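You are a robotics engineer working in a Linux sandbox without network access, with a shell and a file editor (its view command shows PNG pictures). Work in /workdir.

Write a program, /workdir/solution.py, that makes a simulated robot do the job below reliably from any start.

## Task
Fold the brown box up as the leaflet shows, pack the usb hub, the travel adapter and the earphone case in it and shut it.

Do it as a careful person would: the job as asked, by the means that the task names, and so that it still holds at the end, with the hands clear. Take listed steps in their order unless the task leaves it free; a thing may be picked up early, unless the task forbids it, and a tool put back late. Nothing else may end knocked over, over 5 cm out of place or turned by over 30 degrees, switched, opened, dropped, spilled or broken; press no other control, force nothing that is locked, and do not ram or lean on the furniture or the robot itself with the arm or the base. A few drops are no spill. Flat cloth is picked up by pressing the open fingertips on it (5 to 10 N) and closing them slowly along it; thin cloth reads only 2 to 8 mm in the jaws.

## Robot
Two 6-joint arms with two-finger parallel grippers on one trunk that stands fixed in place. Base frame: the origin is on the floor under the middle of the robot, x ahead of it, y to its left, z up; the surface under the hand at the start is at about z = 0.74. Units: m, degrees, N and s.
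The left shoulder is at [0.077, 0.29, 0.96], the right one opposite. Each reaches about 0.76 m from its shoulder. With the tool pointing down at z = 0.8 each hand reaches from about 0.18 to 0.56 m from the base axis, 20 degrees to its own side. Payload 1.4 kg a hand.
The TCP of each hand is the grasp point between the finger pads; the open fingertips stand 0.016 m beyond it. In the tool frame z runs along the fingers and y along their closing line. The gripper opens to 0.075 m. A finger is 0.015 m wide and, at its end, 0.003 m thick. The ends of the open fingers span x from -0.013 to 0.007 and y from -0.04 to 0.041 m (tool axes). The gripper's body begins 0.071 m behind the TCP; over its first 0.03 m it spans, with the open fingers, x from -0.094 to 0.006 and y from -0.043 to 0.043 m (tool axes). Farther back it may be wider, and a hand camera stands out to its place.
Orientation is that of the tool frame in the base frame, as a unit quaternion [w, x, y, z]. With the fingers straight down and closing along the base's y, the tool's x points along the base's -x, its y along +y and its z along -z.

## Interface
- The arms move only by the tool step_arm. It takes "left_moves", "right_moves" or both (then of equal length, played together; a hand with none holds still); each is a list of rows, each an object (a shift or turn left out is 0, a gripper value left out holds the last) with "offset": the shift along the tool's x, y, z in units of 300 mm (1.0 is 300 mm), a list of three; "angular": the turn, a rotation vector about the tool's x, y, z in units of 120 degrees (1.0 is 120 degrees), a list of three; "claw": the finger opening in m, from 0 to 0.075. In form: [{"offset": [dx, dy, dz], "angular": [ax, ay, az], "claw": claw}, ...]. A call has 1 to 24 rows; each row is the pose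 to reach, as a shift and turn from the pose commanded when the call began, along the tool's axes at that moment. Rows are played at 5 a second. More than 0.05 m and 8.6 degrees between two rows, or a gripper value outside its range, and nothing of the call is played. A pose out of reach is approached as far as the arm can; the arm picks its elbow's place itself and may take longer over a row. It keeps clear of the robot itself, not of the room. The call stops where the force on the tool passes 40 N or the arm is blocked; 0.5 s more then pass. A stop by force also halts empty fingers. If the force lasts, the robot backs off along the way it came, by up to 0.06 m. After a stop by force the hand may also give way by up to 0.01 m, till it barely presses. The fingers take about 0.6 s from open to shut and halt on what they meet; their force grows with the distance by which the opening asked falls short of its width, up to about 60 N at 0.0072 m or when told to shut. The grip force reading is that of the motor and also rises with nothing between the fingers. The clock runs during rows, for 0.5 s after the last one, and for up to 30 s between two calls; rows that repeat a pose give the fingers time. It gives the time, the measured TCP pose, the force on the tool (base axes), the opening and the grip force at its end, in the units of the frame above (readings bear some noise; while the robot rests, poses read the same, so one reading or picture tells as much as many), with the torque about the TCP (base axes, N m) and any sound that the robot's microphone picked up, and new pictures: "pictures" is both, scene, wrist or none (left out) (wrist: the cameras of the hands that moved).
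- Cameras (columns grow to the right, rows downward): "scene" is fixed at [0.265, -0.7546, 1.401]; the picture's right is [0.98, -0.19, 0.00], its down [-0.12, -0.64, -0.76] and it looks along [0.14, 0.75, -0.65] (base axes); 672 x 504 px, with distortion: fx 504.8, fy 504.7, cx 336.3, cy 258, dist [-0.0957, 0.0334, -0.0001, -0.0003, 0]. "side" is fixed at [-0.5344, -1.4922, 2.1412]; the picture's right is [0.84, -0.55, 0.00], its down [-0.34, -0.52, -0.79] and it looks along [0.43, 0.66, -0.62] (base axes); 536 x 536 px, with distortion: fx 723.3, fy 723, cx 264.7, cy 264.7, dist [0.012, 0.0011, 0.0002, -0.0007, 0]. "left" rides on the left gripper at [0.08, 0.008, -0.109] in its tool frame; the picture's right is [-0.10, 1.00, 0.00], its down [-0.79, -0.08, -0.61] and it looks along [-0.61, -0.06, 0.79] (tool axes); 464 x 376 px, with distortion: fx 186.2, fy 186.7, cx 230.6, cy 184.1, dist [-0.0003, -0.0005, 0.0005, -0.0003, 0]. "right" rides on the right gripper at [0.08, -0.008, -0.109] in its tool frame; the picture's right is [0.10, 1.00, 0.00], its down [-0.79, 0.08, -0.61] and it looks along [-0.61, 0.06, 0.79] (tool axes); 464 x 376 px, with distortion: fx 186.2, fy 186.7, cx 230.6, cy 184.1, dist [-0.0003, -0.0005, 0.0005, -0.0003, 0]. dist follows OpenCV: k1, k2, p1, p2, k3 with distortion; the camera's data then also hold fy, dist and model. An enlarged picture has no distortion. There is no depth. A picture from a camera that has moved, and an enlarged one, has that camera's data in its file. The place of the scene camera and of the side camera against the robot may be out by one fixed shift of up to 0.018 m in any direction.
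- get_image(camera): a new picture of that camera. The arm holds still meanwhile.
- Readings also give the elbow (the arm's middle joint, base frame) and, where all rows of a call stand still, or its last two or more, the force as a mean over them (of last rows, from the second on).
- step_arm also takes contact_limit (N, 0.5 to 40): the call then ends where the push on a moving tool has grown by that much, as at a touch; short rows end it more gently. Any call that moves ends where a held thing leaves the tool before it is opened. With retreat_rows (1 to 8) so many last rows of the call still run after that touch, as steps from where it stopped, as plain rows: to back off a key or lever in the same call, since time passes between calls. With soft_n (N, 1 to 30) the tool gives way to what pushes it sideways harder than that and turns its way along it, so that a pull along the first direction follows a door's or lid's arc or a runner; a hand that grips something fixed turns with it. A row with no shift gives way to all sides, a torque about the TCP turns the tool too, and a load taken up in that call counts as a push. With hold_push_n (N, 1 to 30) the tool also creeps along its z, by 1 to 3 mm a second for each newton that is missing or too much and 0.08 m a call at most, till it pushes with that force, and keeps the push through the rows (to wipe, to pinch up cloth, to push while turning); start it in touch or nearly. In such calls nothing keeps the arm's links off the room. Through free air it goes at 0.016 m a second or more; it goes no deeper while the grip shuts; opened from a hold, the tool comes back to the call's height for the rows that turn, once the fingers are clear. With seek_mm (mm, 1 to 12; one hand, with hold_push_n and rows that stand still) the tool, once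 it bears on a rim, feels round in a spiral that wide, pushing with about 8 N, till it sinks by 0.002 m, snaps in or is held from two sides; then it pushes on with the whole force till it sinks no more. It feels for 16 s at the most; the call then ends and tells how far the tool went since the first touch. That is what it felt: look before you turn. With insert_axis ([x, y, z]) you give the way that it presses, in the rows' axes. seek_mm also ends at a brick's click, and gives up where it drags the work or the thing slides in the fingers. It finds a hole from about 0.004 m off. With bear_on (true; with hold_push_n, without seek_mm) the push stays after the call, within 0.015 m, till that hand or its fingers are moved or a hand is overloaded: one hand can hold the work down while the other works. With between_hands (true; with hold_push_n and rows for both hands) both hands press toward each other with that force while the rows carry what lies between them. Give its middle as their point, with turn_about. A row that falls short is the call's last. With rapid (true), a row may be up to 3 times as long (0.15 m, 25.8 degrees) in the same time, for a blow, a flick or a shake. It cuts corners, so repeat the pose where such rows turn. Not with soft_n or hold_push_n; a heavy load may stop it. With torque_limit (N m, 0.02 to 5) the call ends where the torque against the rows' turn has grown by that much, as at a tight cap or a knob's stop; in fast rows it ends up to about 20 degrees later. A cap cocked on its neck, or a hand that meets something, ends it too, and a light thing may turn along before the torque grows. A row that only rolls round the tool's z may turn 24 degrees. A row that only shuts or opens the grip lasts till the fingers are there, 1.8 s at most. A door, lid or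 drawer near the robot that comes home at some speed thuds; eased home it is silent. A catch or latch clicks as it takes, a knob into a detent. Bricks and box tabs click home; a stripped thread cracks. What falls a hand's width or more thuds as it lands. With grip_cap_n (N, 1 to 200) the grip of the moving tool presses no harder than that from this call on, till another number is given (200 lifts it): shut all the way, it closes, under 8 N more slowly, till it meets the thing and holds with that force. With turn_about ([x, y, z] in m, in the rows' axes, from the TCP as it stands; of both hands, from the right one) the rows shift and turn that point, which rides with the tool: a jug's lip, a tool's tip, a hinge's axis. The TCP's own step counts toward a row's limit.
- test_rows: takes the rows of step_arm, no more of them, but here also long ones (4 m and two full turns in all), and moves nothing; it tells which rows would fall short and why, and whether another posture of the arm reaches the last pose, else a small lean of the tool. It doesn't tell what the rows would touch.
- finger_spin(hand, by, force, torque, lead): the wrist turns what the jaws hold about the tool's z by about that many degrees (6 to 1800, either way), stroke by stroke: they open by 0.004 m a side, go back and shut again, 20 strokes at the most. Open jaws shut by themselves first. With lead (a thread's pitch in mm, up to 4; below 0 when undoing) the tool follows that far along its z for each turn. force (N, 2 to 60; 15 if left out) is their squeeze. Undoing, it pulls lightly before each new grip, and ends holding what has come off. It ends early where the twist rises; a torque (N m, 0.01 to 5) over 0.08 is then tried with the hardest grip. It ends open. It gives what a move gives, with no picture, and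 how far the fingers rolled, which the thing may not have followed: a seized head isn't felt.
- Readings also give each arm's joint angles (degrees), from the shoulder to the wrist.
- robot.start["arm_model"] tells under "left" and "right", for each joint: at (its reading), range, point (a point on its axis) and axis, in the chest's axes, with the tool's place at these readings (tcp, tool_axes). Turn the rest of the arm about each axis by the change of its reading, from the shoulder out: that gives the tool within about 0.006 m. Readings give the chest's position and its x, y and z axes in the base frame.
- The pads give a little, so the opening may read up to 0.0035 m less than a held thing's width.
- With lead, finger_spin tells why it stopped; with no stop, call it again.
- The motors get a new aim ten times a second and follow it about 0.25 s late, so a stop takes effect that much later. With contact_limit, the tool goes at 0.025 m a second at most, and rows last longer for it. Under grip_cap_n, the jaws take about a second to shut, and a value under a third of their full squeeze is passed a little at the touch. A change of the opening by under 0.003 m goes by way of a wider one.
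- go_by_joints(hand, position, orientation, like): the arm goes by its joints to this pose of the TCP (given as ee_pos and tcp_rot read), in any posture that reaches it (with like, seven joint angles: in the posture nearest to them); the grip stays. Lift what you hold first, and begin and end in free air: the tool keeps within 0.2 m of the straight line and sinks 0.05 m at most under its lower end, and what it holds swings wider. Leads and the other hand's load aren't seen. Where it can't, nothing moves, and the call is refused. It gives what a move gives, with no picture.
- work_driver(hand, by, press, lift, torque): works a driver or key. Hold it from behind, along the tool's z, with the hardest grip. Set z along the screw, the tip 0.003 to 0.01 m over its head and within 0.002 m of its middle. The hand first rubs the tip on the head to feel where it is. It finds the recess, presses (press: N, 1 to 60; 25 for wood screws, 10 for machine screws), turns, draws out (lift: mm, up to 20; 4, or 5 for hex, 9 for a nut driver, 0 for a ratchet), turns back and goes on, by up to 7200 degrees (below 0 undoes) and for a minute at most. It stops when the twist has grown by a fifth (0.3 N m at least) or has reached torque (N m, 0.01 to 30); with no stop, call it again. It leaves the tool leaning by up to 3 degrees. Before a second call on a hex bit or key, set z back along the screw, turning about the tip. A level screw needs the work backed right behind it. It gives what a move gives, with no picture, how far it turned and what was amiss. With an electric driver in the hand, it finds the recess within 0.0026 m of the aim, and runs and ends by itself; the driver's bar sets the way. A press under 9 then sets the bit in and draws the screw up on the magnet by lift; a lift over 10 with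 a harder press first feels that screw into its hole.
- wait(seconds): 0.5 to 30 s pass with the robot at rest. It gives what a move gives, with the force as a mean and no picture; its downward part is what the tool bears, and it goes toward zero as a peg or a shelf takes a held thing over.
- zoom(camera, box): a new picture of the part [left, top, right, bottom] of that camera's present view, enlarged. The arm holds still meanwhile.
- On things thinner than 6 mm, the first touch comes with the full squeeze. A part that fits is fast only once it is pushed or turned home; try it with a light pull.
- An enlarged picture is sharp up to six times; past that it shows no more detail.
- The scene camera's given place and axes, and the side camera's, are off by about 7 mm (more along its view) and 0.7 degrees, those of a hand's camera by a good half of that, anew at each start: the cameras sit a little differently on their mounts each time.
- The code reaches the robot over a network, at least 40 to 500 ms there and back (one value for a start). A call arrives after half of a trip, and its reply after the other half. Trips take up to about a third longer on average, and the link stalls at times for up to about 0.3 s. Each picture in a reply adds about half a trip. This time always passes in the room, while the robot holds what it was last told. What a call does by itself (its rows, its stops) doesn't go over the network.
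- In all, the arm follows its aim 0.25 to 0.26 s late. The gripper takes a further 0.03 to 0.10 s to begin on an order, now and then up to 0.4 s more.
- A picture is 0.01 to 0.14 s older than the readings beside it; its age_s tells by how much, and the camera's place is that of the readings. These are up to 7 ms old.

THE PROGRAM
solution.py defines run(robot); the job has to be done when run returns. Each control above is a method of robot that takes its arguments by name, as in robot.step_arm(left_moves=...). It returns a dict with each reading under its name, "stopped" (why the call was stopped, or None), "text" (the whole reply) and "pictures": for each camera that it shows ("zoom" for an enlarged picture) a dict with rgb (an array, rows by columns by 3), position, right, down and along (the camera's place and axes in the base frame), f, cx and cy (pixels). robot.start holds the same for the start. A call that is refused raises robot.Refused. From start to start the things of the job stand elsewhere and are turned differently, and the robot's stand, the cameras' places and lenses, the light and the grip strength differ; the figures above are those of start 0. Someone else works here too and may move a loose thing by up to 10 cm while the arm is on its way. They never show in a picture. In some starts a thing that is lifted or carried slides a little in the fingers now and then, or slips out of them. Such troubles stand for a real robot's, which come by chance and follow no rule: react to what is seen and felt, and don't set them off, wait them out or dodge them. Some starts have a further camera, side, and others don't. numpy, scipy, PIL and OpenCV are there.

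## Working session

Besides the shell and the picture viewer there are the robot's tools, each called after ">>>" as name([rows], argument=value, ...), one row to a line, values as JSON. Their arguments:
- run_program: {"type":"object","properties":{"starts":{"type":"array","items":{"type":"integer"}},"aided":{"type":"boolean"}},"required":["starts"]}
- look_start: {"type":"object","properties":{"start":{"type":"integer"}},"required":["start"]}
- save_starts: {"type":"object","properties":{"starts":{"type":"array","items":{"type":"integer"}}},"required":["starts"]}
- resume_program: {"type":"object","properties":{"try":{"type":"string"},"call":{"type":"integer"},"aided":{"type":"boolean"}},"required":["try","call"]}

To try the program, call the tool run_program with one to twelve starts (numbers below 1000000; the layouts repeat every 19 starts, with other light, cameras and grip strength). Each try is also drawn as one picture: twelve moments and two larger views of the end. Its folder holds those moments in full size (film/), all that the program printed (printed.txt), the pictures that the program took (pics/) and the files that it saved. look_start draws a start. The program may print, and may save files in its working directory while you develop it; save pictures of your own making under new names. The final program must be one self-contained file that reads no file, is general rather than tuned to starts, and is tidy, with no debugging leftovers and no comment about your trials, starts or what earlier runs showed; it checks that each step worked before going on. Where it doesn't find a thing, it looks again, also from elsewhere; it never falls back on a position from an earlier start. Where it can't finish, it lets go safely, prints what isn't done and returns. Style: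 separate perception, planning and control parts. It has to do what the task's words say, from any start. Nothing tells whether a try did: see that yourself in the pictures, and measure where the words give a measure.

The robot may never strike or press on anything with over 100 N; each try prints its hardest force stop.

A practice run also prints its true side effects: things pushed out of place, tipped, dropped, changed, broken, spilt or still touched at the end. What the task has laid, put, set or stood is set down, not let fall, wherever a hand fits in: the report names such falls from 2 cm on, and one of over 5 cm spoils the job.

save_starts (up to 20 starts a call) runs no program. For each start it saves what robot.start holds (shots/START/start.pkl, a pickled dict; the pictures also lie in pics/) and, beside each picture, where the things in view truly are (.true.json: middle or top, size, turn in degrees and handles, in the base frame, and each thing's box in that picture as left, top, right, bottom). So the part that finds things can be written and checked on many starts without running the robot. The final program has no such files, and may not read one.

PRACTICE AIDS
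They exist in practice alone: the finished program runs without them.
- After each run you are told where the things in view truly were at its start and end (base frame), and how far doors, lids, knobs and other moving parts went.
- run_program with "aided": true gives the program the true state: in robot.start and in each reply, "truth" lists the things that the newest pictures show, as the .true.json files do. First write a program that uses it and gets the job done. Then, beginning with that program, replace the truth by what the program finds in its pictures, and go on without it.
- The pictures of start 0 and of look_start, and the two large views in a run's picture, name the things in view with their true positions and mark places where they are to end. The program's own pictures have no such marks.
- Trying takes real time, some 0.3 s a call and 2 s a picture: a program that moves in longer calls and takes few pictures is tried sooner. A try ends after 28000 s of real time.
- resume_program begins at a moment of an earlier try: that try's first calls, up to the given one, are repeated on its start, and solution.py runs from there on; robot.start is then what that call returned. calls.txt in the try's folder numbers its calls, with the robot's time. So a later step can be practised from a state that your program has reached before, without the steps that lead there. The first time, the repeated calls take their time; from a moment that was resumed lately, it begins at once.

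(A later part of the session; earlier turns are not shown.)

```bash
cd /workdir; cat src/d_plan.py
```

```text
# ---------------------------------------------------------------- planning

WORK_AREA = prism(both_halves([(150, 235), (150, -365)]), 0)[0]
PARKING_STRIP = prism(both_halves([(100, 345), (100, 235)]), 0)[0]
STATION_X, DRAWN_IN, PUSHED_OUT = 0.388, vec(-0.028, 0, 0), vec(0.009, 0, 0)
FRONT_FLAT = {"front wall": 0, "wall top": 0, "inner wall": 24}, (5, 2, 6)
FRONT_SLIPPED = {"front wall": 28, "wall top": 6, "inner wall": 55}, (13, 4, 15)
FRONT_SPRUNG = {"front wall": 52, "wall top": 31, "inner wall": 73}, (5, 4, 8)
FRONT_LOCKED = {"front wall": 90, "wall top": 78, "inner wall": 101}, 2
ROLL_X, HEEL = -56, 25
LID_RAISED = {"back wall": 38, "lid": -3}, 8
LID_SPRUNG = {"back wall": 52, "lid": 45, "flap": 62}, 10
LID_AJAR = {"back wall": 85, "lid": 72, "flap": 65}, 8
LID_SHUT = {"back wall": 88, "lid": 92, "flap": 86}, 5
READY_TO_PACK = {**FRONT_LOCKED[0], **LID_RAISED[0], "flap": 62,
                 **{end + " " + part: 90 for end in END.values() for part in ("side", "front ear", "back ear", "wing")}}
SLOTS = {"usb hub": (0, -36), "earphone case": (-31, 26), "travel adapter": (40, 26)}

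Grasp = namedtuple("Grasp", "hand pose width opening")
Transfer = namedtuple("Transfer", "grasp goal foot")


def look_pose(hand, x, y, z, yaw, lean):
    """A fingertip pose of the left hand, or its mirror image for the right one."""
    return Pose(vec(x, SIDE[hand] * y, z), rz(SIDE[hand] * yaw) @ ry(-lean) @ DOWN)


SURVEY = [{h: look_pose(h, *view) for h, view in zip(HANDS, pair)} for pair in [
    ((0.30, 0.17, 0.95, 0, 0), (0.30, 0.17, 0.95, 0, 0)), ((0.43, 0.32, 0.92, 20, 22), (0.40, 0.03, 0.90, -70, 12)),
    ((0.43, 0.20, 0.91, 0, 25), (0.45, 0.12, 0.90, -15, 25)), ((0.45, 0.06, 0.90, -25, 25), (0.44, 0.28, 0.91, 0, 25)),
    ((0.38, 0.06, 0.89, -80, 12), (0.40, 0.36, 0.92, 30, 15)), ((0.38, 0.17, 0.89, 60, 0), (0.36, 0.20, 0.89, -110, 0)),
    ((0.32, 0.20, 0.89, -120, 0), (0.38, 0.17, 0.89, 60, 0))]]

# Places (box frame), leans about x and turns of both hands that are like those of the folding.
WORK_VIEWS = [(((100, 70, 75), 0, -90), ((90, -260, 75), 30, 90)), (((-50, 50, 75), -22, -90), ((-50, -250, 75), 0, 90)),
              (((85, 50, 75), -38, -90), ((0, -310, 70), 5, 0)), (((0, 60, 80), -50, 0), ((0, -230, 85), 45, 0)),
              (((0, 200, 75), -30, 0), ((85, -50, 75), 38, 90)), (((0, 160, 70), 0, 0), ((-30, -70, 80), 35, 90)),
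              (((70, 120, 75), -20, 60), ((70, -120, 75), 20, -60)), (((-40, 110, 75), -25, 60), ((-40, -110, 75), 25, -60))]

# Places (box frame) and turns of the left hand from which a side's angle shows: a small one, and one near the upright.
SIDE_VIEWS = {1: 2 * [((60, 20, 75), rz(45) @ DOWN)], -1: [((-90, 0, 75), DOWN), ((-40, 0, 75), rz(45) @ DOWN)]}


def heading(R):
    """The turn of a tool about the upright, in degrees from the one that has its camera toward the robot."""
    M = R @ DOWN
    return np.degrees(np.arctan2(M[1, 0] - M[0, 1], M[0, 0] + M[1, 1]))


def between(a, b, step=0.03):
    """Poses from a to b. The wrist turns the way that it can: never through the backward heading."""
    turn = heading(b.R) - heading(a.R)
    level = Pose(b.p, rz(-turn) @ b.R)
    n = 1 + int(max(np.linalg.norm(b.p - a.p) / step, abs(turn) / 7, a.gap(level)[1] / 7))
    return [Pose(a.toward(level, t).p, rz(turn * t) @ a.toward(level, t).R) for t in np.linspace(0, 1, n + 1)]


@cache
def gripper_points(opening):
    """Points on the outside of the hand, from the middle of the fingertips."""
    points = []
    for back in (0, 7, 14, 21, 28, 36, 45, 55, 70):
        low, high = np.interp(back, (0, 30, 42, 55), (-6.5, -38, -62, -104)), np.interp(back, (0, 55), (6.5, 11))
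        thick = np.interp(back, (0, 15, 30, 50, 55), (2, 6, 10, 20, 26))
        points += [(x, k * (opening * 500 + y), -back) for x in np.linspace(low, high, int((high - low) / 9) + 2)
                   for y in (0, thick) for k in (-1, 1)]
    points += [(x, y, -83) for x in range(-100, 11, 10) for y in range(-50, 51, 10)]
    points += [(x, y, -back) for x, back in ((35, 112), (50, 112), (65, 110), (80, 108), (95, 108), (110, 120))
               for y in (-24, -8, 8, 24)]
    points += [(38 * np.cos(a), 38 * np.sin(a), -back) for a in np.arange(0, 6.2, 0.4) for back in (120, 160, 200, 250)]
    return np.array(points) * MM


class Relief:
    """How high the things on the table stand, each taken to be wider by a margin."""

    def __init__(self, table, box, items, margin):
        self.table, heights = table, table.heights.copy()
        for name, pose in box.poses().items():
            if name:
                skin = pose(PANELS[name].skin)
                np.maximum.at(heights, table.cells(skin), (skin[:, 2] - TABLE_Z).astype(np.float32))
        for item in items:
            heights = np.maximum(heights, table.cover([item.block]) * np.float32(item.foot + item.size[2] * MM))
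        size = 2 * round(margin / table.CELL) + 1
        self.heights = cv2.dilate(heights, cv2.getStructuringElement(cv2.MORPH_ELLIPSE, (size, size)))

    def room(self, points):
        return (points[:, 2] - TABLE_Z - self.heights[self.table.cells(points)]).min()

    def over(self, poses, points, gap):
        """These poses of a body, raised to one arch that keeps its points this far over everything."""
        need = np.array([pose.p[2] + max(0, gap - self.room(pose(points))) for pose in poses])
        need = np.max([need, np.r_[need[1:], 0], np.r_[0, need[:-1]]], 0)
        arch = np.minimum(np.maximum.accumulate(need), np.maximum.accumulate(need[::-1])[::-1])
        return [Pose(np.r_[pose.p[:2], z], pose.R) for pose, z in zip(poses, arch)]


def choose_station(table):
    """Where to fold the box: square to the robot, with room for the hands and, beside it, for the items."""
    def cost(y):
        taken = [(table.cover([on_table(STATION_X, y, 0)(area)]) > table.free).sum() for area in (WORK_AREA, PARKING_STRIP)]
        return abs(y - 0.05) + 3e-4 * taken[0] + 5e-5 * taken[1]
    return vec(STATION_X, min(np.arange(0.02, 0.101, 0.005), key=cost), 0)


def keep_clear(table, box, station):
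    """The part of the table that the blank passes over on its way to the station, and that the work there takes."""
    goal = np.r_[station + DRAWN_IN, box.state[3:]]
    swept = table.cover([s for t in np.linspace(0, 1, 12) for s in box.solids(box.state + (goal - box.state) * t)])
    return cv2.dilate(swept, np.ones((9, 9))) | table.cover([on_table(*station)(WORK_AREA)])


def is_packed(item, box):
    corners = box.frame.inv()(item.block)
    return np.abs(corners[:, :2]).max() < 0.074 and np.abs(corners[:, :2].mean(0)).max() < 0.055


def off_slot(item, box):
    return np.linalg.norm(box.frame.inv()(item.frame.p)[:2] - vec(*SLOTS[item.name]) * MM)


def carry(item, move, relief):
    """The fingertips' way with the item, as low as what stands between allows."""
    points = np.vstack([gripper_points(move.grasp.width), move.grasp.pose.inv()(item.sole)])
    ends = [frame * move.grasp.pose for frame in (item.frame, on_table(*move.goal, move.foot))]
    return relief.over(between(*ends, 0.02), points, 0.013) + ends[1:]


class Planner:
    """Chooses grasps, and places to put the items."""

    def __init__(self, models, table, items, station):
        self.models, self.table, self.items, self.ready = models, table, items, Box(*station)
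        for crease, angle in READY_TO_PACK.items():
            self.ready.expect(crease, angle, 1)

    def outward(self, hand, point):
        return np.r_[point[:2] - self.models[hand].points[0][:2], 0]

    def leaning(self, hand, *points):
        """The tool down, leaning as far as it must to get at these points and to keep its camera off the robot."""
        out = max((self.outward(hand, p) for p in points), key=np.linalg.norm)
        lean, back = np.clip((np.linalg.norm(out) - 0.42) / 0.25, 0, 0.7), 0.335 - min(p[0] for p in points)
        return ry(np.clip(400 * back, 0, 20)) @ rot(cross(unit(out), UP) * lean) @ DOWN

    def tracks(self, box, goal):
        """The ways of two fingertips, well apart on flat card and within easy reach, that take the box to the goal."""
        frames = [on_table(*(box.state[:3] + (goal - box.state[:3]) * t)) for t in np.linspace(0, 1, 5)]
        xs = (0, 60, -60) if max(box.angle(end + " side") for end in END.values()) < 20 else (0,)
        lefts = product(xs, (10, 60, 110) if box.angle("front wall") < 20 else (10,))
        rights = product(xs, (-180, -220, -270) + ((-115,) if len(xs) > 1 else ()))

        def track(spot):
            return [frame(vec(*spot, 2) * MM) for frame in frames]

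        def cost(hand, spot):
            far = max(np.linalg.norm(self.outward(hand, p)) for p in track(spot))
            near = 0.335 - min(p[0] for p in track(spot))
            return 0.1 * far + max(far - 0.42, 0) + 3 * max(near, 0) + 0.3 * MM * abs(spot[0])
        pairs = [(left, right) for left, right in product(lefts, rights) if left[1] - right[1] > 185]
        return dict(zip(HANDS, map(track, min(pairs, key=lambda pair: sum(map(cost, HANDS, pair))))))

    def view(self, point, swing=0):
        """A hand and its pose to look at a point from, straight on or swung round it."""
        hand = "left" if point[1] > 0 else "right"
        out = self.outward(hand, point)
        way = rz(swing) @ unit(out)
        spot = np.r_[point[:2], TABLE_Z + 0.13] - 0.05 * way
        spot[:2] = np.clip(spot[:2], (0.3, -0.45), (0.5, 0.42))
        R = self.leaning(hand, spot + 0.04 * way) @ DOWN @ rz(np.degrees(np.arctan2(way[1], way[0]))) @ DOWN
        return hand, Pose(spot, R)

    def fits(self, hand, pose, points, relief):
        if np.linalg.norm(self.outward(hand, pose(vec(0, 0, -0.25)))) > 0.5:
            return False
        points, model = pose(points), self.models[hand]
        return (points[:, 0].min() > 0.19 and relief.room(points) > 0 and model.reaches(pose)
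                and model.reaches(pose.shifted(0.05 * UP), 0.05))

    def grasps(self, item, relief, askew, hands):
        """The ways to take the item as it lies, the best ones first. Askew ones turn it as the jaws shut."""
        ways = [(lean / 20 + abs(twist) / 5 + abs(roll) / 3 + (gap < 20) + (turn % 180 > 0), turn, lean, twist, roll, gap)
                for turn in ((0, 90, 180, 270) if item.size[0] < 55 else (0, 180)) for lean in (0, 10, 18, 25, 32, 39, 46)
                for twist in ((0, -12, 12, -24, 24) if askew else (0,)) for roll in ((0, -9, 9) if askew else (0,))
                for gap in (26, 17)]
        for _, turn, lean, twist, roll, gap in sorted(ways):
            width = item.size[0 if turn % 180 else 1]
            opening = min(75, width + gap + abs(twist))
            R = rz(turn + twist) @ ry(-lean) @ rx(roll) @ DOWN
            height = 4.5 + 6.5 * abs(R[2, 0]) + opening / 2 * abs(R[2, 1])
            pose = Pose((item.size[2] / 2 * UP + R[:, 2] * (height - item.size[2] / 2) / R[2, 2]) * MM, R)
            points = gripper_points(opening * MM)
            for hand in sorted(hands, key=lambda h: np.linalg.norm(self.outward(h, item.state))):
                if self.fits(hand, item.frame * pose, points, relief):
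                    yield Grasp(hand, pose, width * MM, opening * MM)

    def transfers(self, item, box, goals, foot, askew=True, highest=0.11, gap=0.005):
        """The grasps and goals (a function of the hand) that go together, the best ones first."""
        others = [i for i in self.items if i is not item]
        whole, without, wide = (Relief(self.table, box, things, margin)
                                for things, margin in ((self.items, gap), (others, gap), (others, 0.01)))
        goals, tried = {h: goals(h) for h in HANDS}, {h: 0 for h in HANDS}
        for grasp in self.grasps(item, whole, askew, [h for h in HANDS if len(goals[h])]):
            hand, points = grasp.hand, gripper_points(grasp.width + 0.012)
            tried[hand] += 1
            fitting = (g for g in goals[hand] if self.fits(hand, on_table(*g, foot) * grasp.pose, points, without))
            for goal in islice(fitting, 3 if tried[hand] < 16 else 0):
                move = Transfer(grasp, goal, foot)
                if all(p.p[2] < TABLE_Z + highest and self.models[hand].reaches(p, 0.05)
                       for p in carry(item, move, wide)[::2]):
                    yield move

    def first(self, item, moves, then):
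        """The first of some moves after which there is a next one."""
        state, foot = item.state, item.foot
        for move in islice(moves, 10):
            item.state, item.foot = move.goal, move.foot
            onward = then()
            item.state, item.foot = state, foot
            if onward:
                return move
        return None

    def packing(self, item, box, anyhow=False):
        """A move of the item into the box: to its slot or, failing that, anyhow to where there is room."""
        spots = sorted(product(range(-49, 50, 3), range(-51, 52, 3)), key=lambda s: np.linalg.norm(vec(*s) - SLOTS[item.name]))
        tiers = [(spots[:25], 0.005, 0.0665), (spots[::5], 0.005, 0.0665), (spots[::2], 0.0025, 0.072)]
        for near, gap, bound in tiers[:3 if anyhow else 1]:
            relief = Relief(self.table, box, [i for i in self.items if i is not item], gap)
            goals = [np.r_[box.frame(vec(x, y, 0) * MM)[:2], box.state[2] + turn] for x, y in near
                     for turn in (0, 180, 90, 270)[:4 if item.size[0] < 55 or len(near) > 25 else 2]]
            goals = [g for g in goals if np.abs(box.frame.inv()(on_table(*g)(item.sole))).max() < bound
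                     and relief.room(on_table(*g, 0.005)(item.sole)) > 0]
            moves = self.transfers(item, box, lambda hand: goals, 0.003, False, 0.2 if anyhow else 0.11, gap)
            if move := next(moves, None):
                return move
        return None

    def bare_places(self, item, blocked, least_y):
        """For each hand, the places for the item on the bare table outside the blocked part, the handiest first."""
        table = self.table
        taken = blocked | cv2.dilate(table.cover([i.block for i in self.items if i is not item]), np.ones((21, 21)))
        room = cv2.distanceTransform((table.free > taken).view(np.uint8), cv2.DIST_L2, 3) * table.CELL
        places = np.array([(x, y, 0) for x in np.arange(0.27, 0.63, 0.01) for y in np.arange(least_y, 0.5, 0.01)])
        places = places[room[table.cells(places)] > 0.02]
        turns = range(0, 360, 20)
        spots = np.vstack([places + (0, 0, turn) for turn in turns])
        slack = np.concatenate([room[table.cells(places[:, None] + item.sole @ rz(turn).T)].min(1) for turn in turns])
        spots, slack = spots[slack > 0.006], slack[slack > 0.006]

        def goals(hand):
            out = spots[:, :2] - self.models[hand].points[0][:2]
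            far = np.linalg.norm(out, axis=1)
            across = np.abs(np.sin(np.radians(spots[:, 2]) - np.arctan2(out[:, 1], out[:, 0])))
            cost = (np.maximum(far - 0.44, 0) + np.maximum(0.3 - far, 0) - 3 * np.minimum(slack, 0.02) + 0.05 * across
                    + 0.1 * np.linalg.norm(spots[:, :2] - item.state[:2], axis=1))
            order = np.argsort(cost)
            order = order[far[order] < 0.56]
            return spots[np.r_[order[:40], order[40:1200:13]]]
        return goals

    def stowing(self, item, box, blocked):
        """A move of the item to a place beyond the front wall, from where the way into the box is short and low."""
        moves = self.transfers(item, box, self.bare_places(item, blocked, 0.1), 0.0)
        return self.first(item, moves, lambda: self.packing(item, self.ready))

    def handing_over(self, item, box, blocked):
        """A move of the item to a place between the hands, from where it can be stowed."""
        relief = Relief(self.table, box, [i for i in self.items if i is not item], 0.02)
        spots = [vec(x, y, turn) for x in np.arange(0.36, 0.53, 0.02) for y in np.arange(-0.1, 0.13, 0.02)
                 for turn in (0, 180, 90, 270)]
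        spots = [s for s in spots if relief.room(on_table(*s, 0.005)(item.sole)) > 0
                 and np.abs(box.frame.inv()(on_table(*s).p)).max() > 0.08]
        spots.sort(key=lambda s: max(np.linalg.norm(self.outward(h, s)) for h in HANDS) + abs(s[0] - 0.46))
        if not len(self.bare_places(item, blocked, 0.1)("left")):
            return None
        moves = self.transfers(item, box, lambda hand: spots, 0.003)
        return self.first(item, moves, lambda: self.stowing(item, box, blocked))

    def clearing(self, item, box, blocked):
        """A move of the item to any place outside the blocked part."""
        return next(self.transfers(item, box, self.bare_places(item, blocked, -0.5), 0.0), None)


class Crease:
    """A crease in the box frame (mm): a point of it, the way out along its flat panel, that panel's length and width."""

    def __init__(self, name, point, out, length, width, normal=UP):
        self.name, self.point, self.out, self.normal = name, vec(*point), vec(*out), vec(*normal)
        self.length, self.width, self.axis = length, width, cross(out, normal)

    def turn(self, angle):
        return rot(self.axis * np.radians(angle))

    def along(self, angle):
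        return self.turn(angle) @ self.out

    def face(self, angle):
        return self.turn(angle) @ self.normal

    def moment(self, angle):
        return crease_moment(self.width, angle)


def crease_moment(width, angle):
    """What a crease of this width takes (N mm) to be folded to this angle; past the first degrees it yields."""
    return 1.1 * width * np.radians(np.interp(angle, (0, 8, 21, 45, 90, 137, 180), (0, 8, 15, 27, 46, 60, 70)))


KEPT = 0.64


def sprung(angle):
    """Where a crease springs back to from this angle."""
    return KEPT * (angle - 13)


def wall_point(wall, top, inner):
    """Where a leaning fingertip takes the inner wall near its edge, at these angles of the three creases (y, z in mm)."""
    angles = np.cumsum([wall, top, inner])
    along, off = np.interp(angles[2], (13, 55), (44.5, 40)), np.interp(angles[2], (13, 60), (9.4, 4.5))
    lengths, ways = vec(51.2, 6.7, along, off), np.radians(np.r_[angles, angles[2] - 90])
    return vec(86.6 + lengths @ np.cos(ways), max(2, 1.5 + lengths @ np.sin(ways)))


def lid_point(wall, lid, along, depth=0, x=0):
    """A point of the lid, or that far off its inner face, at these angles of back wall and lid (box frame, mm)."""
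    w, t = np.radians([wall, wall + lid])
    return vec(x, -86.5 - 51 * np.cos(w) - along * np.cos(t) + depth * np.sin(t),
               1.5 + 51 * np.sin(w) + along * np.sin(t) + depth * np.cos(t))
```

```bash
cd /workdir; cat src/g_fold.py
```

```text
class Folder(Worker):
    """The single folds."""

    def bite(self, hand, crease, R, behind, down, inward):
        """One finger pins the card behind the crease; the other takes the flat panel's edge and levers it up.

        Gives how far behind the crease the finger was, and whether the edge stayed in the jaws."""
        arms, c = self.arms, crease
        wide = min(75, c.length + behind + 7)
        flat, roll, span, held = -np.degrees(3 / wide), 32, None, False

        def jaws(angle, width, z=2):
            return self.pose(np.r_[(c.point - behind * c.out)[:2], z] + c.along(angle) * width / 2, c.turn(angle) @ R)

        def load(angle, width, force, outer=0.0, pull=0.0):
            lever = c.along(angle) * width / 2
            return self.push(-UP * force * (1 - outer) - c.out * pull, -lever) + self.push(-UP * force * outer, lever)
        arms.follow({hand: jaws(flat, wide, 14)}, claw={hand: wide * MM}, grip_cap_n=200)
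        try:
            arms.follow({hand: [jaws(flat, wide, 3), (jaws(flat, wide), load(0, wide, 5, 0.5)),
                                (jaws(flat, wide), load(0, wide, down, 0.25))]}, 0.004)
            arms.follow({hand: [(jaws(flat, wide - 8), load(0, wide, down, 0.25, inward))]},
                        claw={hand: (c.length - 14) * MM}, rest=6, grip_cap_n=13)
            span = arms.width(hand) / MM
            arms.follow({hand: [(jaws(a, span - a / 12), load(a, span, down, -0.06, inward))
                                for a in np.linspace(2, roll, 7)]}, turn=2.6, rest=0, carrying=True)
            held = arms.width(hand) > (c.length - 5) * MM and arms.reply[hand + "_gripper_force"] > 2
            if held:
                arms.wait(2)
            arms.follow({hand: [(jaws(roll, span), load(roll, span, down)), (jaws(roll, wide), load(roll, wide, down / 2))]},
                        0.008, 5, claw={hand: wide * MM})
        except Trouble as trouble:
            held = None if "force" in str(trouble) else False
        arms.follow({hand: [jaws(flat if span is None else roll, wide), jaws(flat, wide, 24)]}, 0.008, claw={hand: wide * MM})
        arms.follow({hand: jaws(flat, wide, 60)}, 0.03, rest=2)
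        return span and span - c.length, held

    def prise(self, hand, crease, R, least, inward=3, view=None):
        """Bite at a flat panel till its edge stands off the table by this angle, as seen from the view or from above."""
        behind, down, home, wide = 13, 22, self.box.state[:3].copy(), min(75, crease.length + 20)
        above = np.r_[(crease.point + crease.out * (wide / 2 - 13))[:2], 60], R, wide * MM
        self.stand_by(OTHER[hand])
        for _ in range(9):
            if self.box.doubt(crease.name) > 4:
                self.look_from(hand, *(view or above))
            if self.box.angle(crease.name) >= least:
                return
            if np.abs((self.box.state[:3] - home) / (0.014, 0.02, 6)).max() > 1:
                self.place_box(home)
                self.stand_by(OTHER[hand])
            if self.arms.aim(hand).gap(self.pose(*above[:2]))[0] > 0.02 or self.arms.width(hand) < 0.04:
                self.look_from(hand, *above)
            was, held = self.bite(hand, crease, R, behind, down, inward)
            self.box.expect(crease.name, max(self.box.angle(crease.name), 18 if held else 8), 9)
            if held is None:
                down = max(17, down - 2)
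            elif not held and was is not None and was > -8:
                behind = np.clip(behind + np.clip(8.5 - was, -2.5, 2.5), 7, 17)
        raise Trouble("the %s doesn't come off the table" % crease.name)

    def sweep(self, hand, crease, R, top, anchor):
        """The outer finger of the open jaws carries a raised panel over to this angle. Gives the angle that it felt.

        It pushes toward the anchor where the card is held, so that the card doesn't swing round that."""
        arms, c, gap, radius, start = self.arms, crease, 45, crease.length - 13, self.box.angle(crease.name)
        inward = -R[:, 1] * np.sign(R[:, 1] @ c.out) * gap / 2
        slant = np.clip((anchor - c.point) @ c.axis / 140, -0.45, 0.45) * c.axis

        def at(point, force):
            return self.pose(point + inward, R), self.push(force - slant * (force @ c.out), -inward)

        def edge(angle):
            return np.maximum(c.point + c.along(angle) * c.length - c.face(angle) * 1.5 - UP * 15, (-1e3, -1e3, 0))

        def onto(angle):
            return c.point + c.along(angle) * radius - c.face(angle) * np.interp(angle, (90, 180), (1.5, 3.5))
        first = start if start > 33 else 0
        self.travel({hand: at(edge(first) + c.out * 10 + UP * 8, 0 * UP)[0]}, gap * MM)
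        self.box.expect(c.name, sprung(top), 25)
        if first:
            arms.follow({hand: at(edge(first) + c.out * 6, 0 * UP)[0]}, 0.006)
        else:
            arms.follow({hand: [at(edge(0) + c.out * 9, 0 * UP), at(edge(0) + c.out * 7, -UP), at(edge(0), -UP - c.out),
                                at(edge(0), -UP - c.out * 5)]}, 0.004)
        if first < 70:
            arms.follow({hand: [at(edge(a), c.face(a) * c.moment(a - first) / c.length
                                   - c.along(a) * np.interp(a, (45, 75), (3 if first else 4, 0)))
                                for a in np.arange(max(first, 16), 77, 5)]}, 0.008, rest=0)
        angle, bias = max(90, first + 15), np.zeros(3)
        for _ in range(12):
            force = c.face(angle) * c.moment(angle) / radius * np.clip((angle - first) / 45, 0, 1)
            arms.follow({hand: [at(onto(angle), force + bias)]}, 0.005)
            miss = self.finger(hand, c.out) - onto(angle)
            felt = angle + np.degrees(np.arctan2(miss @ c.face(angle), radius + miss @ c.along(angle)))
            if felt > top - 2 or top <= 90:
                break
            bias += c.face(angle) * (angle == top) - 0.13 * (miss - c.axis * (miss @ c.axis))
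            bias *= min(1, 8 / np.linalg.norm(bias))
            angle = min(top, max(angle, felt + 16))
        arms.wait(4 if top > 90 else 1)
        arms.follow({hand: [at(onto(angle), force * 0.7)]
                     + [at(onto(a) + c.out * 2, 0 * UP) for a in np.linspace(angle - 20, 0.5 * angle, 5)]}, 0.012)
        return felt

    def fold(self, hand, crease, R, least, top, holder, measure, staged=False):
        """Fold a panel past its place, at first to the angle top, till it stays at least at this angle.

        If staged, it is only stood up at first, and measured anew."""
        highest = top + 11
        for _ in range(6):
            before = self.box.angle(crease.name)
            self.look_from(hand, (*crease.point[:2], 75), R, 0.045)
            self.hold(OTHER[hand], *holder, 21, 2 * crease.out)
            felt = self.sweep(hand, crease, R, 90 if staged and before < 33 else top, vec(*holder[0]))
            self.box.either(({crease.name: max(sprung(felt) - 2, before)}, 6), ({crease.name: before}, 10),
                            ({crease.name: (sprung(felt) + before) / 2}, 10))
            measure()
            angle = self.box.angle(crease.name)
            if angle >= least:
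                return
            if angle < before + 5 < 38:
                break
            if angle > least - 14:
                top = min(highest, felt + (least + 2.5 - angle) / KEPT)
        raise Trouble("the %s doesn't stay up" % crease.name)

    def clamp(self, hand, k):
        """Pinch a side from above and hold it upright."""
        angle = self.box.angle(END[k] + " side")
        R = ry(k * (90 - angle)) @ rx(-38 * SIDE[hand]) @ rz(-90 * SIDE[hand]) @ DOWN
        pose = self.pose((k * (81.5 + 30 * np.cos(np.radians(angle))), 48 * SIDE[hand], 33), R)
        self.travel({hand: pose}, 0.034)
        self.arms.settle(hand)
        self.arms.grip(hand, 0.0, rows=6, grip_cap_n=25)
        if self.arms.width(hand) < 0.0008:
            raise Trouble("the jaws missed the side")
        self.arms.follow({hand: [(pose, self.push(-10 * UP))]})

    def swing_ear(self, hand, k, name, top):
        """The shut fingers push an ear of an upright side round, into the box."""
        end, start = SIDE[hand], min(self.box.angle(name), 30) - 7
        c = Crease(name, (k * 81.5, end * 83.3, 13), (0, end, 0), 58, 46, (-k, 0, 0))

        def way(angle, off):
            R = (ry(-k * np.interp(angle, (60, 130), (0, 5))) @ rx(-end * np.interp(angle, (60, 130), (15, 27)))
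                 @ rz(60 * end) @ DOWN)
            n = c.face(angle)
            return self.pose(c.point + c.along(angle) * 42 - n * (off + 6.5 * abs(n @ R[:, 0]) + 2 * abs(n @ R[:, 1])), R)
        self.travel({hand: way(start - 8, 13.5).shifted(0.06 * UP)})
        self.look(hand)
        self.arms.follow({hand: way(start - 8, 13.5)})
        self.box.either(({name: sprung(top)}, 6), ({name: start + 7}, 20))
        self.arms.follow({hand: [(way(a, 1.5), self.push(c.face(a) * c.moment(a) / 42))
                                 for a in np.linspace(start, top, 12)]}, 0.012)
        self.arms.wait(4)
        self.arms.follow({hand: [way(a, 13.5) for a in np.linspace(top, 85, 5)]}, 0.012)

    def wall_finger(self, y, z, lean, gap=0, force=(0, 0), heel=0):
        """The left hand with its inner finger at this place of the front wall's section, its heel lowered by an angle."""
        R = ry(heel) @ rx(-lean) @ DOWN
        half = R[:, 1] * gap / 2
        return self.pose(vec(ROLL_X, y, z) + half, R), self.push((0, *force), -half)

    def roll_wall(self):
        """Raise the front wall from its end and turn the inner wall over the ears, into the opening jaws."""
        arms, at, bias = self.arms, self.wall_finger, np.zeros(2)
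        angles = vec(*map(self.box.angle, FRONT_FLAT[0]))
        y, z = wall_point(*angles)
        flat = angles[0] < 20 and angles.sum() < 50
        self.travel({"left": at(y + 17, z + 12, 30, 0 if flat else 48)[0]}, 0.0 if flat else 0.048)
        self.box.either(FRONT_SPRUNG, FRONT_SLIPPED, FRONT_FLAT, FRONT_LOCKED)
        if flat:
            arms.follow({"left": [at(y + 13, z, 30), at(y + 6, z, 30)]}, 0.005)
            arms.settle("left", 0.0015, 1)
            arms.follow({"left": [at(y, z, 30, 0, (-1, 0)), at(y - 2, z + 1, 30, 0, (-3, 0))]
                         + [at(*p, 30, 0, (f, 0)) for *p, f in [(184, 16, -2.5), (180, 27, -2), (171, 43, -1.6),
                                                                (159, 57, -1.3), (146, 68, -1.2)] if p[1] > z + 5]}, 0.006)
            over = [(134, 75, 12), (122, 79, 24), (110, 81, 36), (97, 80, 48), (80, 76, 48), (66, 68, 48)]
        else:
            arms.follow({"left": [at(y + 8, z + 2, 30, 48), at(y, z, 30, 48, (-1, 0))]}, 0.006)
            over = [(*wall_point(*angles + (vec(76, 30, 74) - angles) * t), 48) for t in (0.2, 0.4, 0.6, 0.8)]
        for y, z, lean, gap, force, heel in [(y, z, 29, gap, (-1.3, -0.5), 0) for y, z, gap in over] + [
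                (58, 57, 22, 48, (-1.5, -1.5), 0), (56, 51, 18, 47, (-1, -2), 5), (56, 45, 14, 45, (-1, -2.5), 11),
                (60, 36, 9, 40, (-1, -3), 18), (67, 28, 3, 30, (-1, -3), HEEL)]:
            arms.follow({"left": [at(y, z, lean, gap, bias + force, heel)]}, 0.004, 3, claw={"left": gap * MM})
            miss = self.finger("left", (0, -1, 0))[1:] - (y, z)
            bias = vec(np.clip(bias[0] - 0.15 * miss[0], -5, 5), np.clip(bias[1] - 0.3 * miss[1], -4, 2))

    def pinch_wall(self):
        """Squeeze the front wall and the inner wall together."""
        arms, at = self.arms, self.wall_finger
        arms.follow({"left": [at(72, 25, 0, 22, (0, -3), HEEL)]}, 0.006, claw={"left": 0.02}, rest=2)
        arms.follow({"left": [at(78, 24, 0, 10, (0, -4), HEEL)]}, 0.006, claw={"left": 0.0}, grip_cap_n=200, rest=10)
        if not 0.005 < arms.width("left") < 0.014:
            raise Trouble("the front wall isn't rolled in")

    def click_wall(self):
        """With the jaws loose round the rolled wall, the heel of the hand presses its tabs home."""
        arms = self.arms
        x, y, _ = self.finger("left")

        def jaws(z, down=0):
            return self.pose((x, y, z), ry(HEEL) @ DOWN), self.push(-down * UP, (120, 0, 38))
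        for gap in (9.5, 10.5, 8.5):
            arms.grip("left", gap * MM, rows=6)
            for force in (10, 18, 0.95 * arms.firmest("left")):
                if arms.clicks < 2:
                    arms.follow({"left": jaws(15, force)}, 0.004, rest=3)
            if arms.clicks >= 2:
                break
            arms.follow({"left": jaws(15, 8)})
        self.box.either(*[FRONT_LOCKED] if arms.clicks >= 2 else [FRONT_SPRUNG, FRONT_LOCKED])
        arms.follow({"left": jaws(15, 2)})
        arms.grip("left", 0.03)
        arms.follow({"left": [jaws(30), jaws(75)]}, 0.015, slack=0.03, rest=2)

    def raise_back(self):
        """Pull the lid up by its near wing, so that the back wall's crease yields and the lid's doesn't."""
        arms, x = self.arms, -77.2 - 31 * np.cos(np.radians(self.box.angle("near wing")))

        def turned(angle):
            return rx(np.interp(angle, (20, 70), (12, -1))) @ rz(90) @ DOWN

        def at(angle, pull):
            point = lid_point(angle, angle * 0.1, 133, 29, x - angle / 25)
            out = unit(point - (x, -86.5, 0))
            return (self.pose(point, turned(angle)),
                    self.push(out * pull + vec(0, out[2], -out[1]) * crease_moment(167, angle) / 170))
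        start = self.box.angle("back wall"), self.box.angle("lid")
        self.look_from("right", lid_point(*start, 133, 75, x), turned(start[0]), 0.026)
        self.hold("left", (-20, 5, 3), rx(-43) @ rz(-90) @ DOWN, 14)
        arms.follow({"right": self.pose(lid_point(*start, 133, 29, x), turned(start[0]))})
        arms.grip("right", 0.0, rows=6, grip_cap_n=12)
        if arms.width("right") < 0.0008:
            raise Trouble("the jaws missed the wing")
        self.box.either(LID_RAISED, ({"back wall": 8, "lid": 0}, 8))
        arms.follow({"right": [at(a, 2.5) for a in np.linspace(start[0] + 10, 83, 7)]}, 0.015, slack=0.025, carrying=True)
        arms.wait(3)
        arms.follow({"right": [at(a, 1) for a in (65, 45)]}, 0.015, slack=0.025)
        arms.grip("right", 0.02, grip_cap_n=200)
        tip = arms.aim("right")
        arms.follow({"right": tip.shifted(-0.05 * tip.R[:, 2] + 0.02 * self.box.frame.R[:, 1])})

    def close_lid(self):
        """The right hand brings the lid over from behind; the left one holds the box, then tucks the flap in."""
        arms, steep, mild = self.arms, rx(-57) @ DOWN, rx(-24) @ DOWN

        def left(pull):
            return self.pose((0, 83, 52), steep), self.push((0, -pull, -16))

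        def right(wall, lid, along, more=0.0, forward=0.0):
            a = np.radians(wall + lid)
            force = vec(0, np.sin(a), np.cos(a)) * (max(crease_moment(155, lid), 64) / along + more)
            return (self.pose(lid_point(wall, lid, along), rx(np.interp(lid, (0, 60), (50, 30))) @ DOWN),
                    self.push(force + (0, forward, 0)))

        def tuck(y, force):
            return self.pose((0, y, 63), mild), self.push((0, *force))

        def lid_angle():
            _, y, z = self.finger("right")
            return 90 - np.degrees(np.arctan2(z - 52.4, y + 86.5))
        self.look_from("left", (0, 100, 95), rx(-40) @ DOWN)
        self.hold("left", (0, 83, 53), steep, 16)
        behind = rx(50) @ DOWN
        self.travel({"right": self.pose((0, -345, 150), behind)})
        arms.follow({"right": self.pose((0, -320, 40), behind)}, 0.03)
        self.box.either(LID_SPRUNG, LID_AJAR, LID_SHUT)
        arms.follow({"right": [(self.pose((0, -200, 36), behind), self.push((0, 1, 0))), right(50, 0, 40)],
                     "left": [left(2)]}, 0.012)
        arms.follow({"right": [right(65, 0, 40), right(80, 5, 40), right(88, 12, 40)], "left": [left(3)]}, 0.008)
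        arms.follow({"right": [right(89, a, 40, 0, 0.5) for a in (30, 45, 55)], "left": [left(2)]}, 0.004)
        arms.follow({"right": [right(89, 60, 60, 0, 1), right(89, 64, 85, 0, 1.5), right(89, 64, 80)]}, 0.005)
        arms.follow({"left": [self.pose(p, steep) for p in ((0, 83, 54), (0, 90, 62), (0, 125, 64))]
                     + [self.pose((0, 125, 63), mild)]}, 0.012)
        arms.follow({"right": [right(89, 73, 80)]}, 0.004)
        arms.follow({"left": [tuck(102, (0, 0)), tuck(86, (-2, 0))],
                     "right": [right(89, 73, 80), right(89, 72, 80, 0.5, 1)]}, 0.005)
        arms.follow({"left": [tuck(72, (-3.5, 0))], "right": [right(88, 71, 80, 1, 1.5)]}, 0.004)
        for more in (3, 5, 7):
            arms.follow({"right": [right(88, 82, 80, more, 1.5)], "left": [tuck(72, (-3.5, 1))]}, 0.004, rest=3)
            if lid_angle() > 79.5:
                break
        arms.follow({"left": [self.pose((0, 100, 68), mild)], "right": [right(89, 84, 80, 3, 0.5)]}, 0.008)
        for more in (3, 6, 9):
            arms.follow({"right": [right(89, 90, 80, more)]}, 0.004, rest=4)
            if lid_angle() > 88.5:
                break
        arms.follow({h: [arms.aim(h), arms.aim(h).shifted(0.008 * UP), arms.aim(h).shifted(0.07 * UP)] for h in HANDS})
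```

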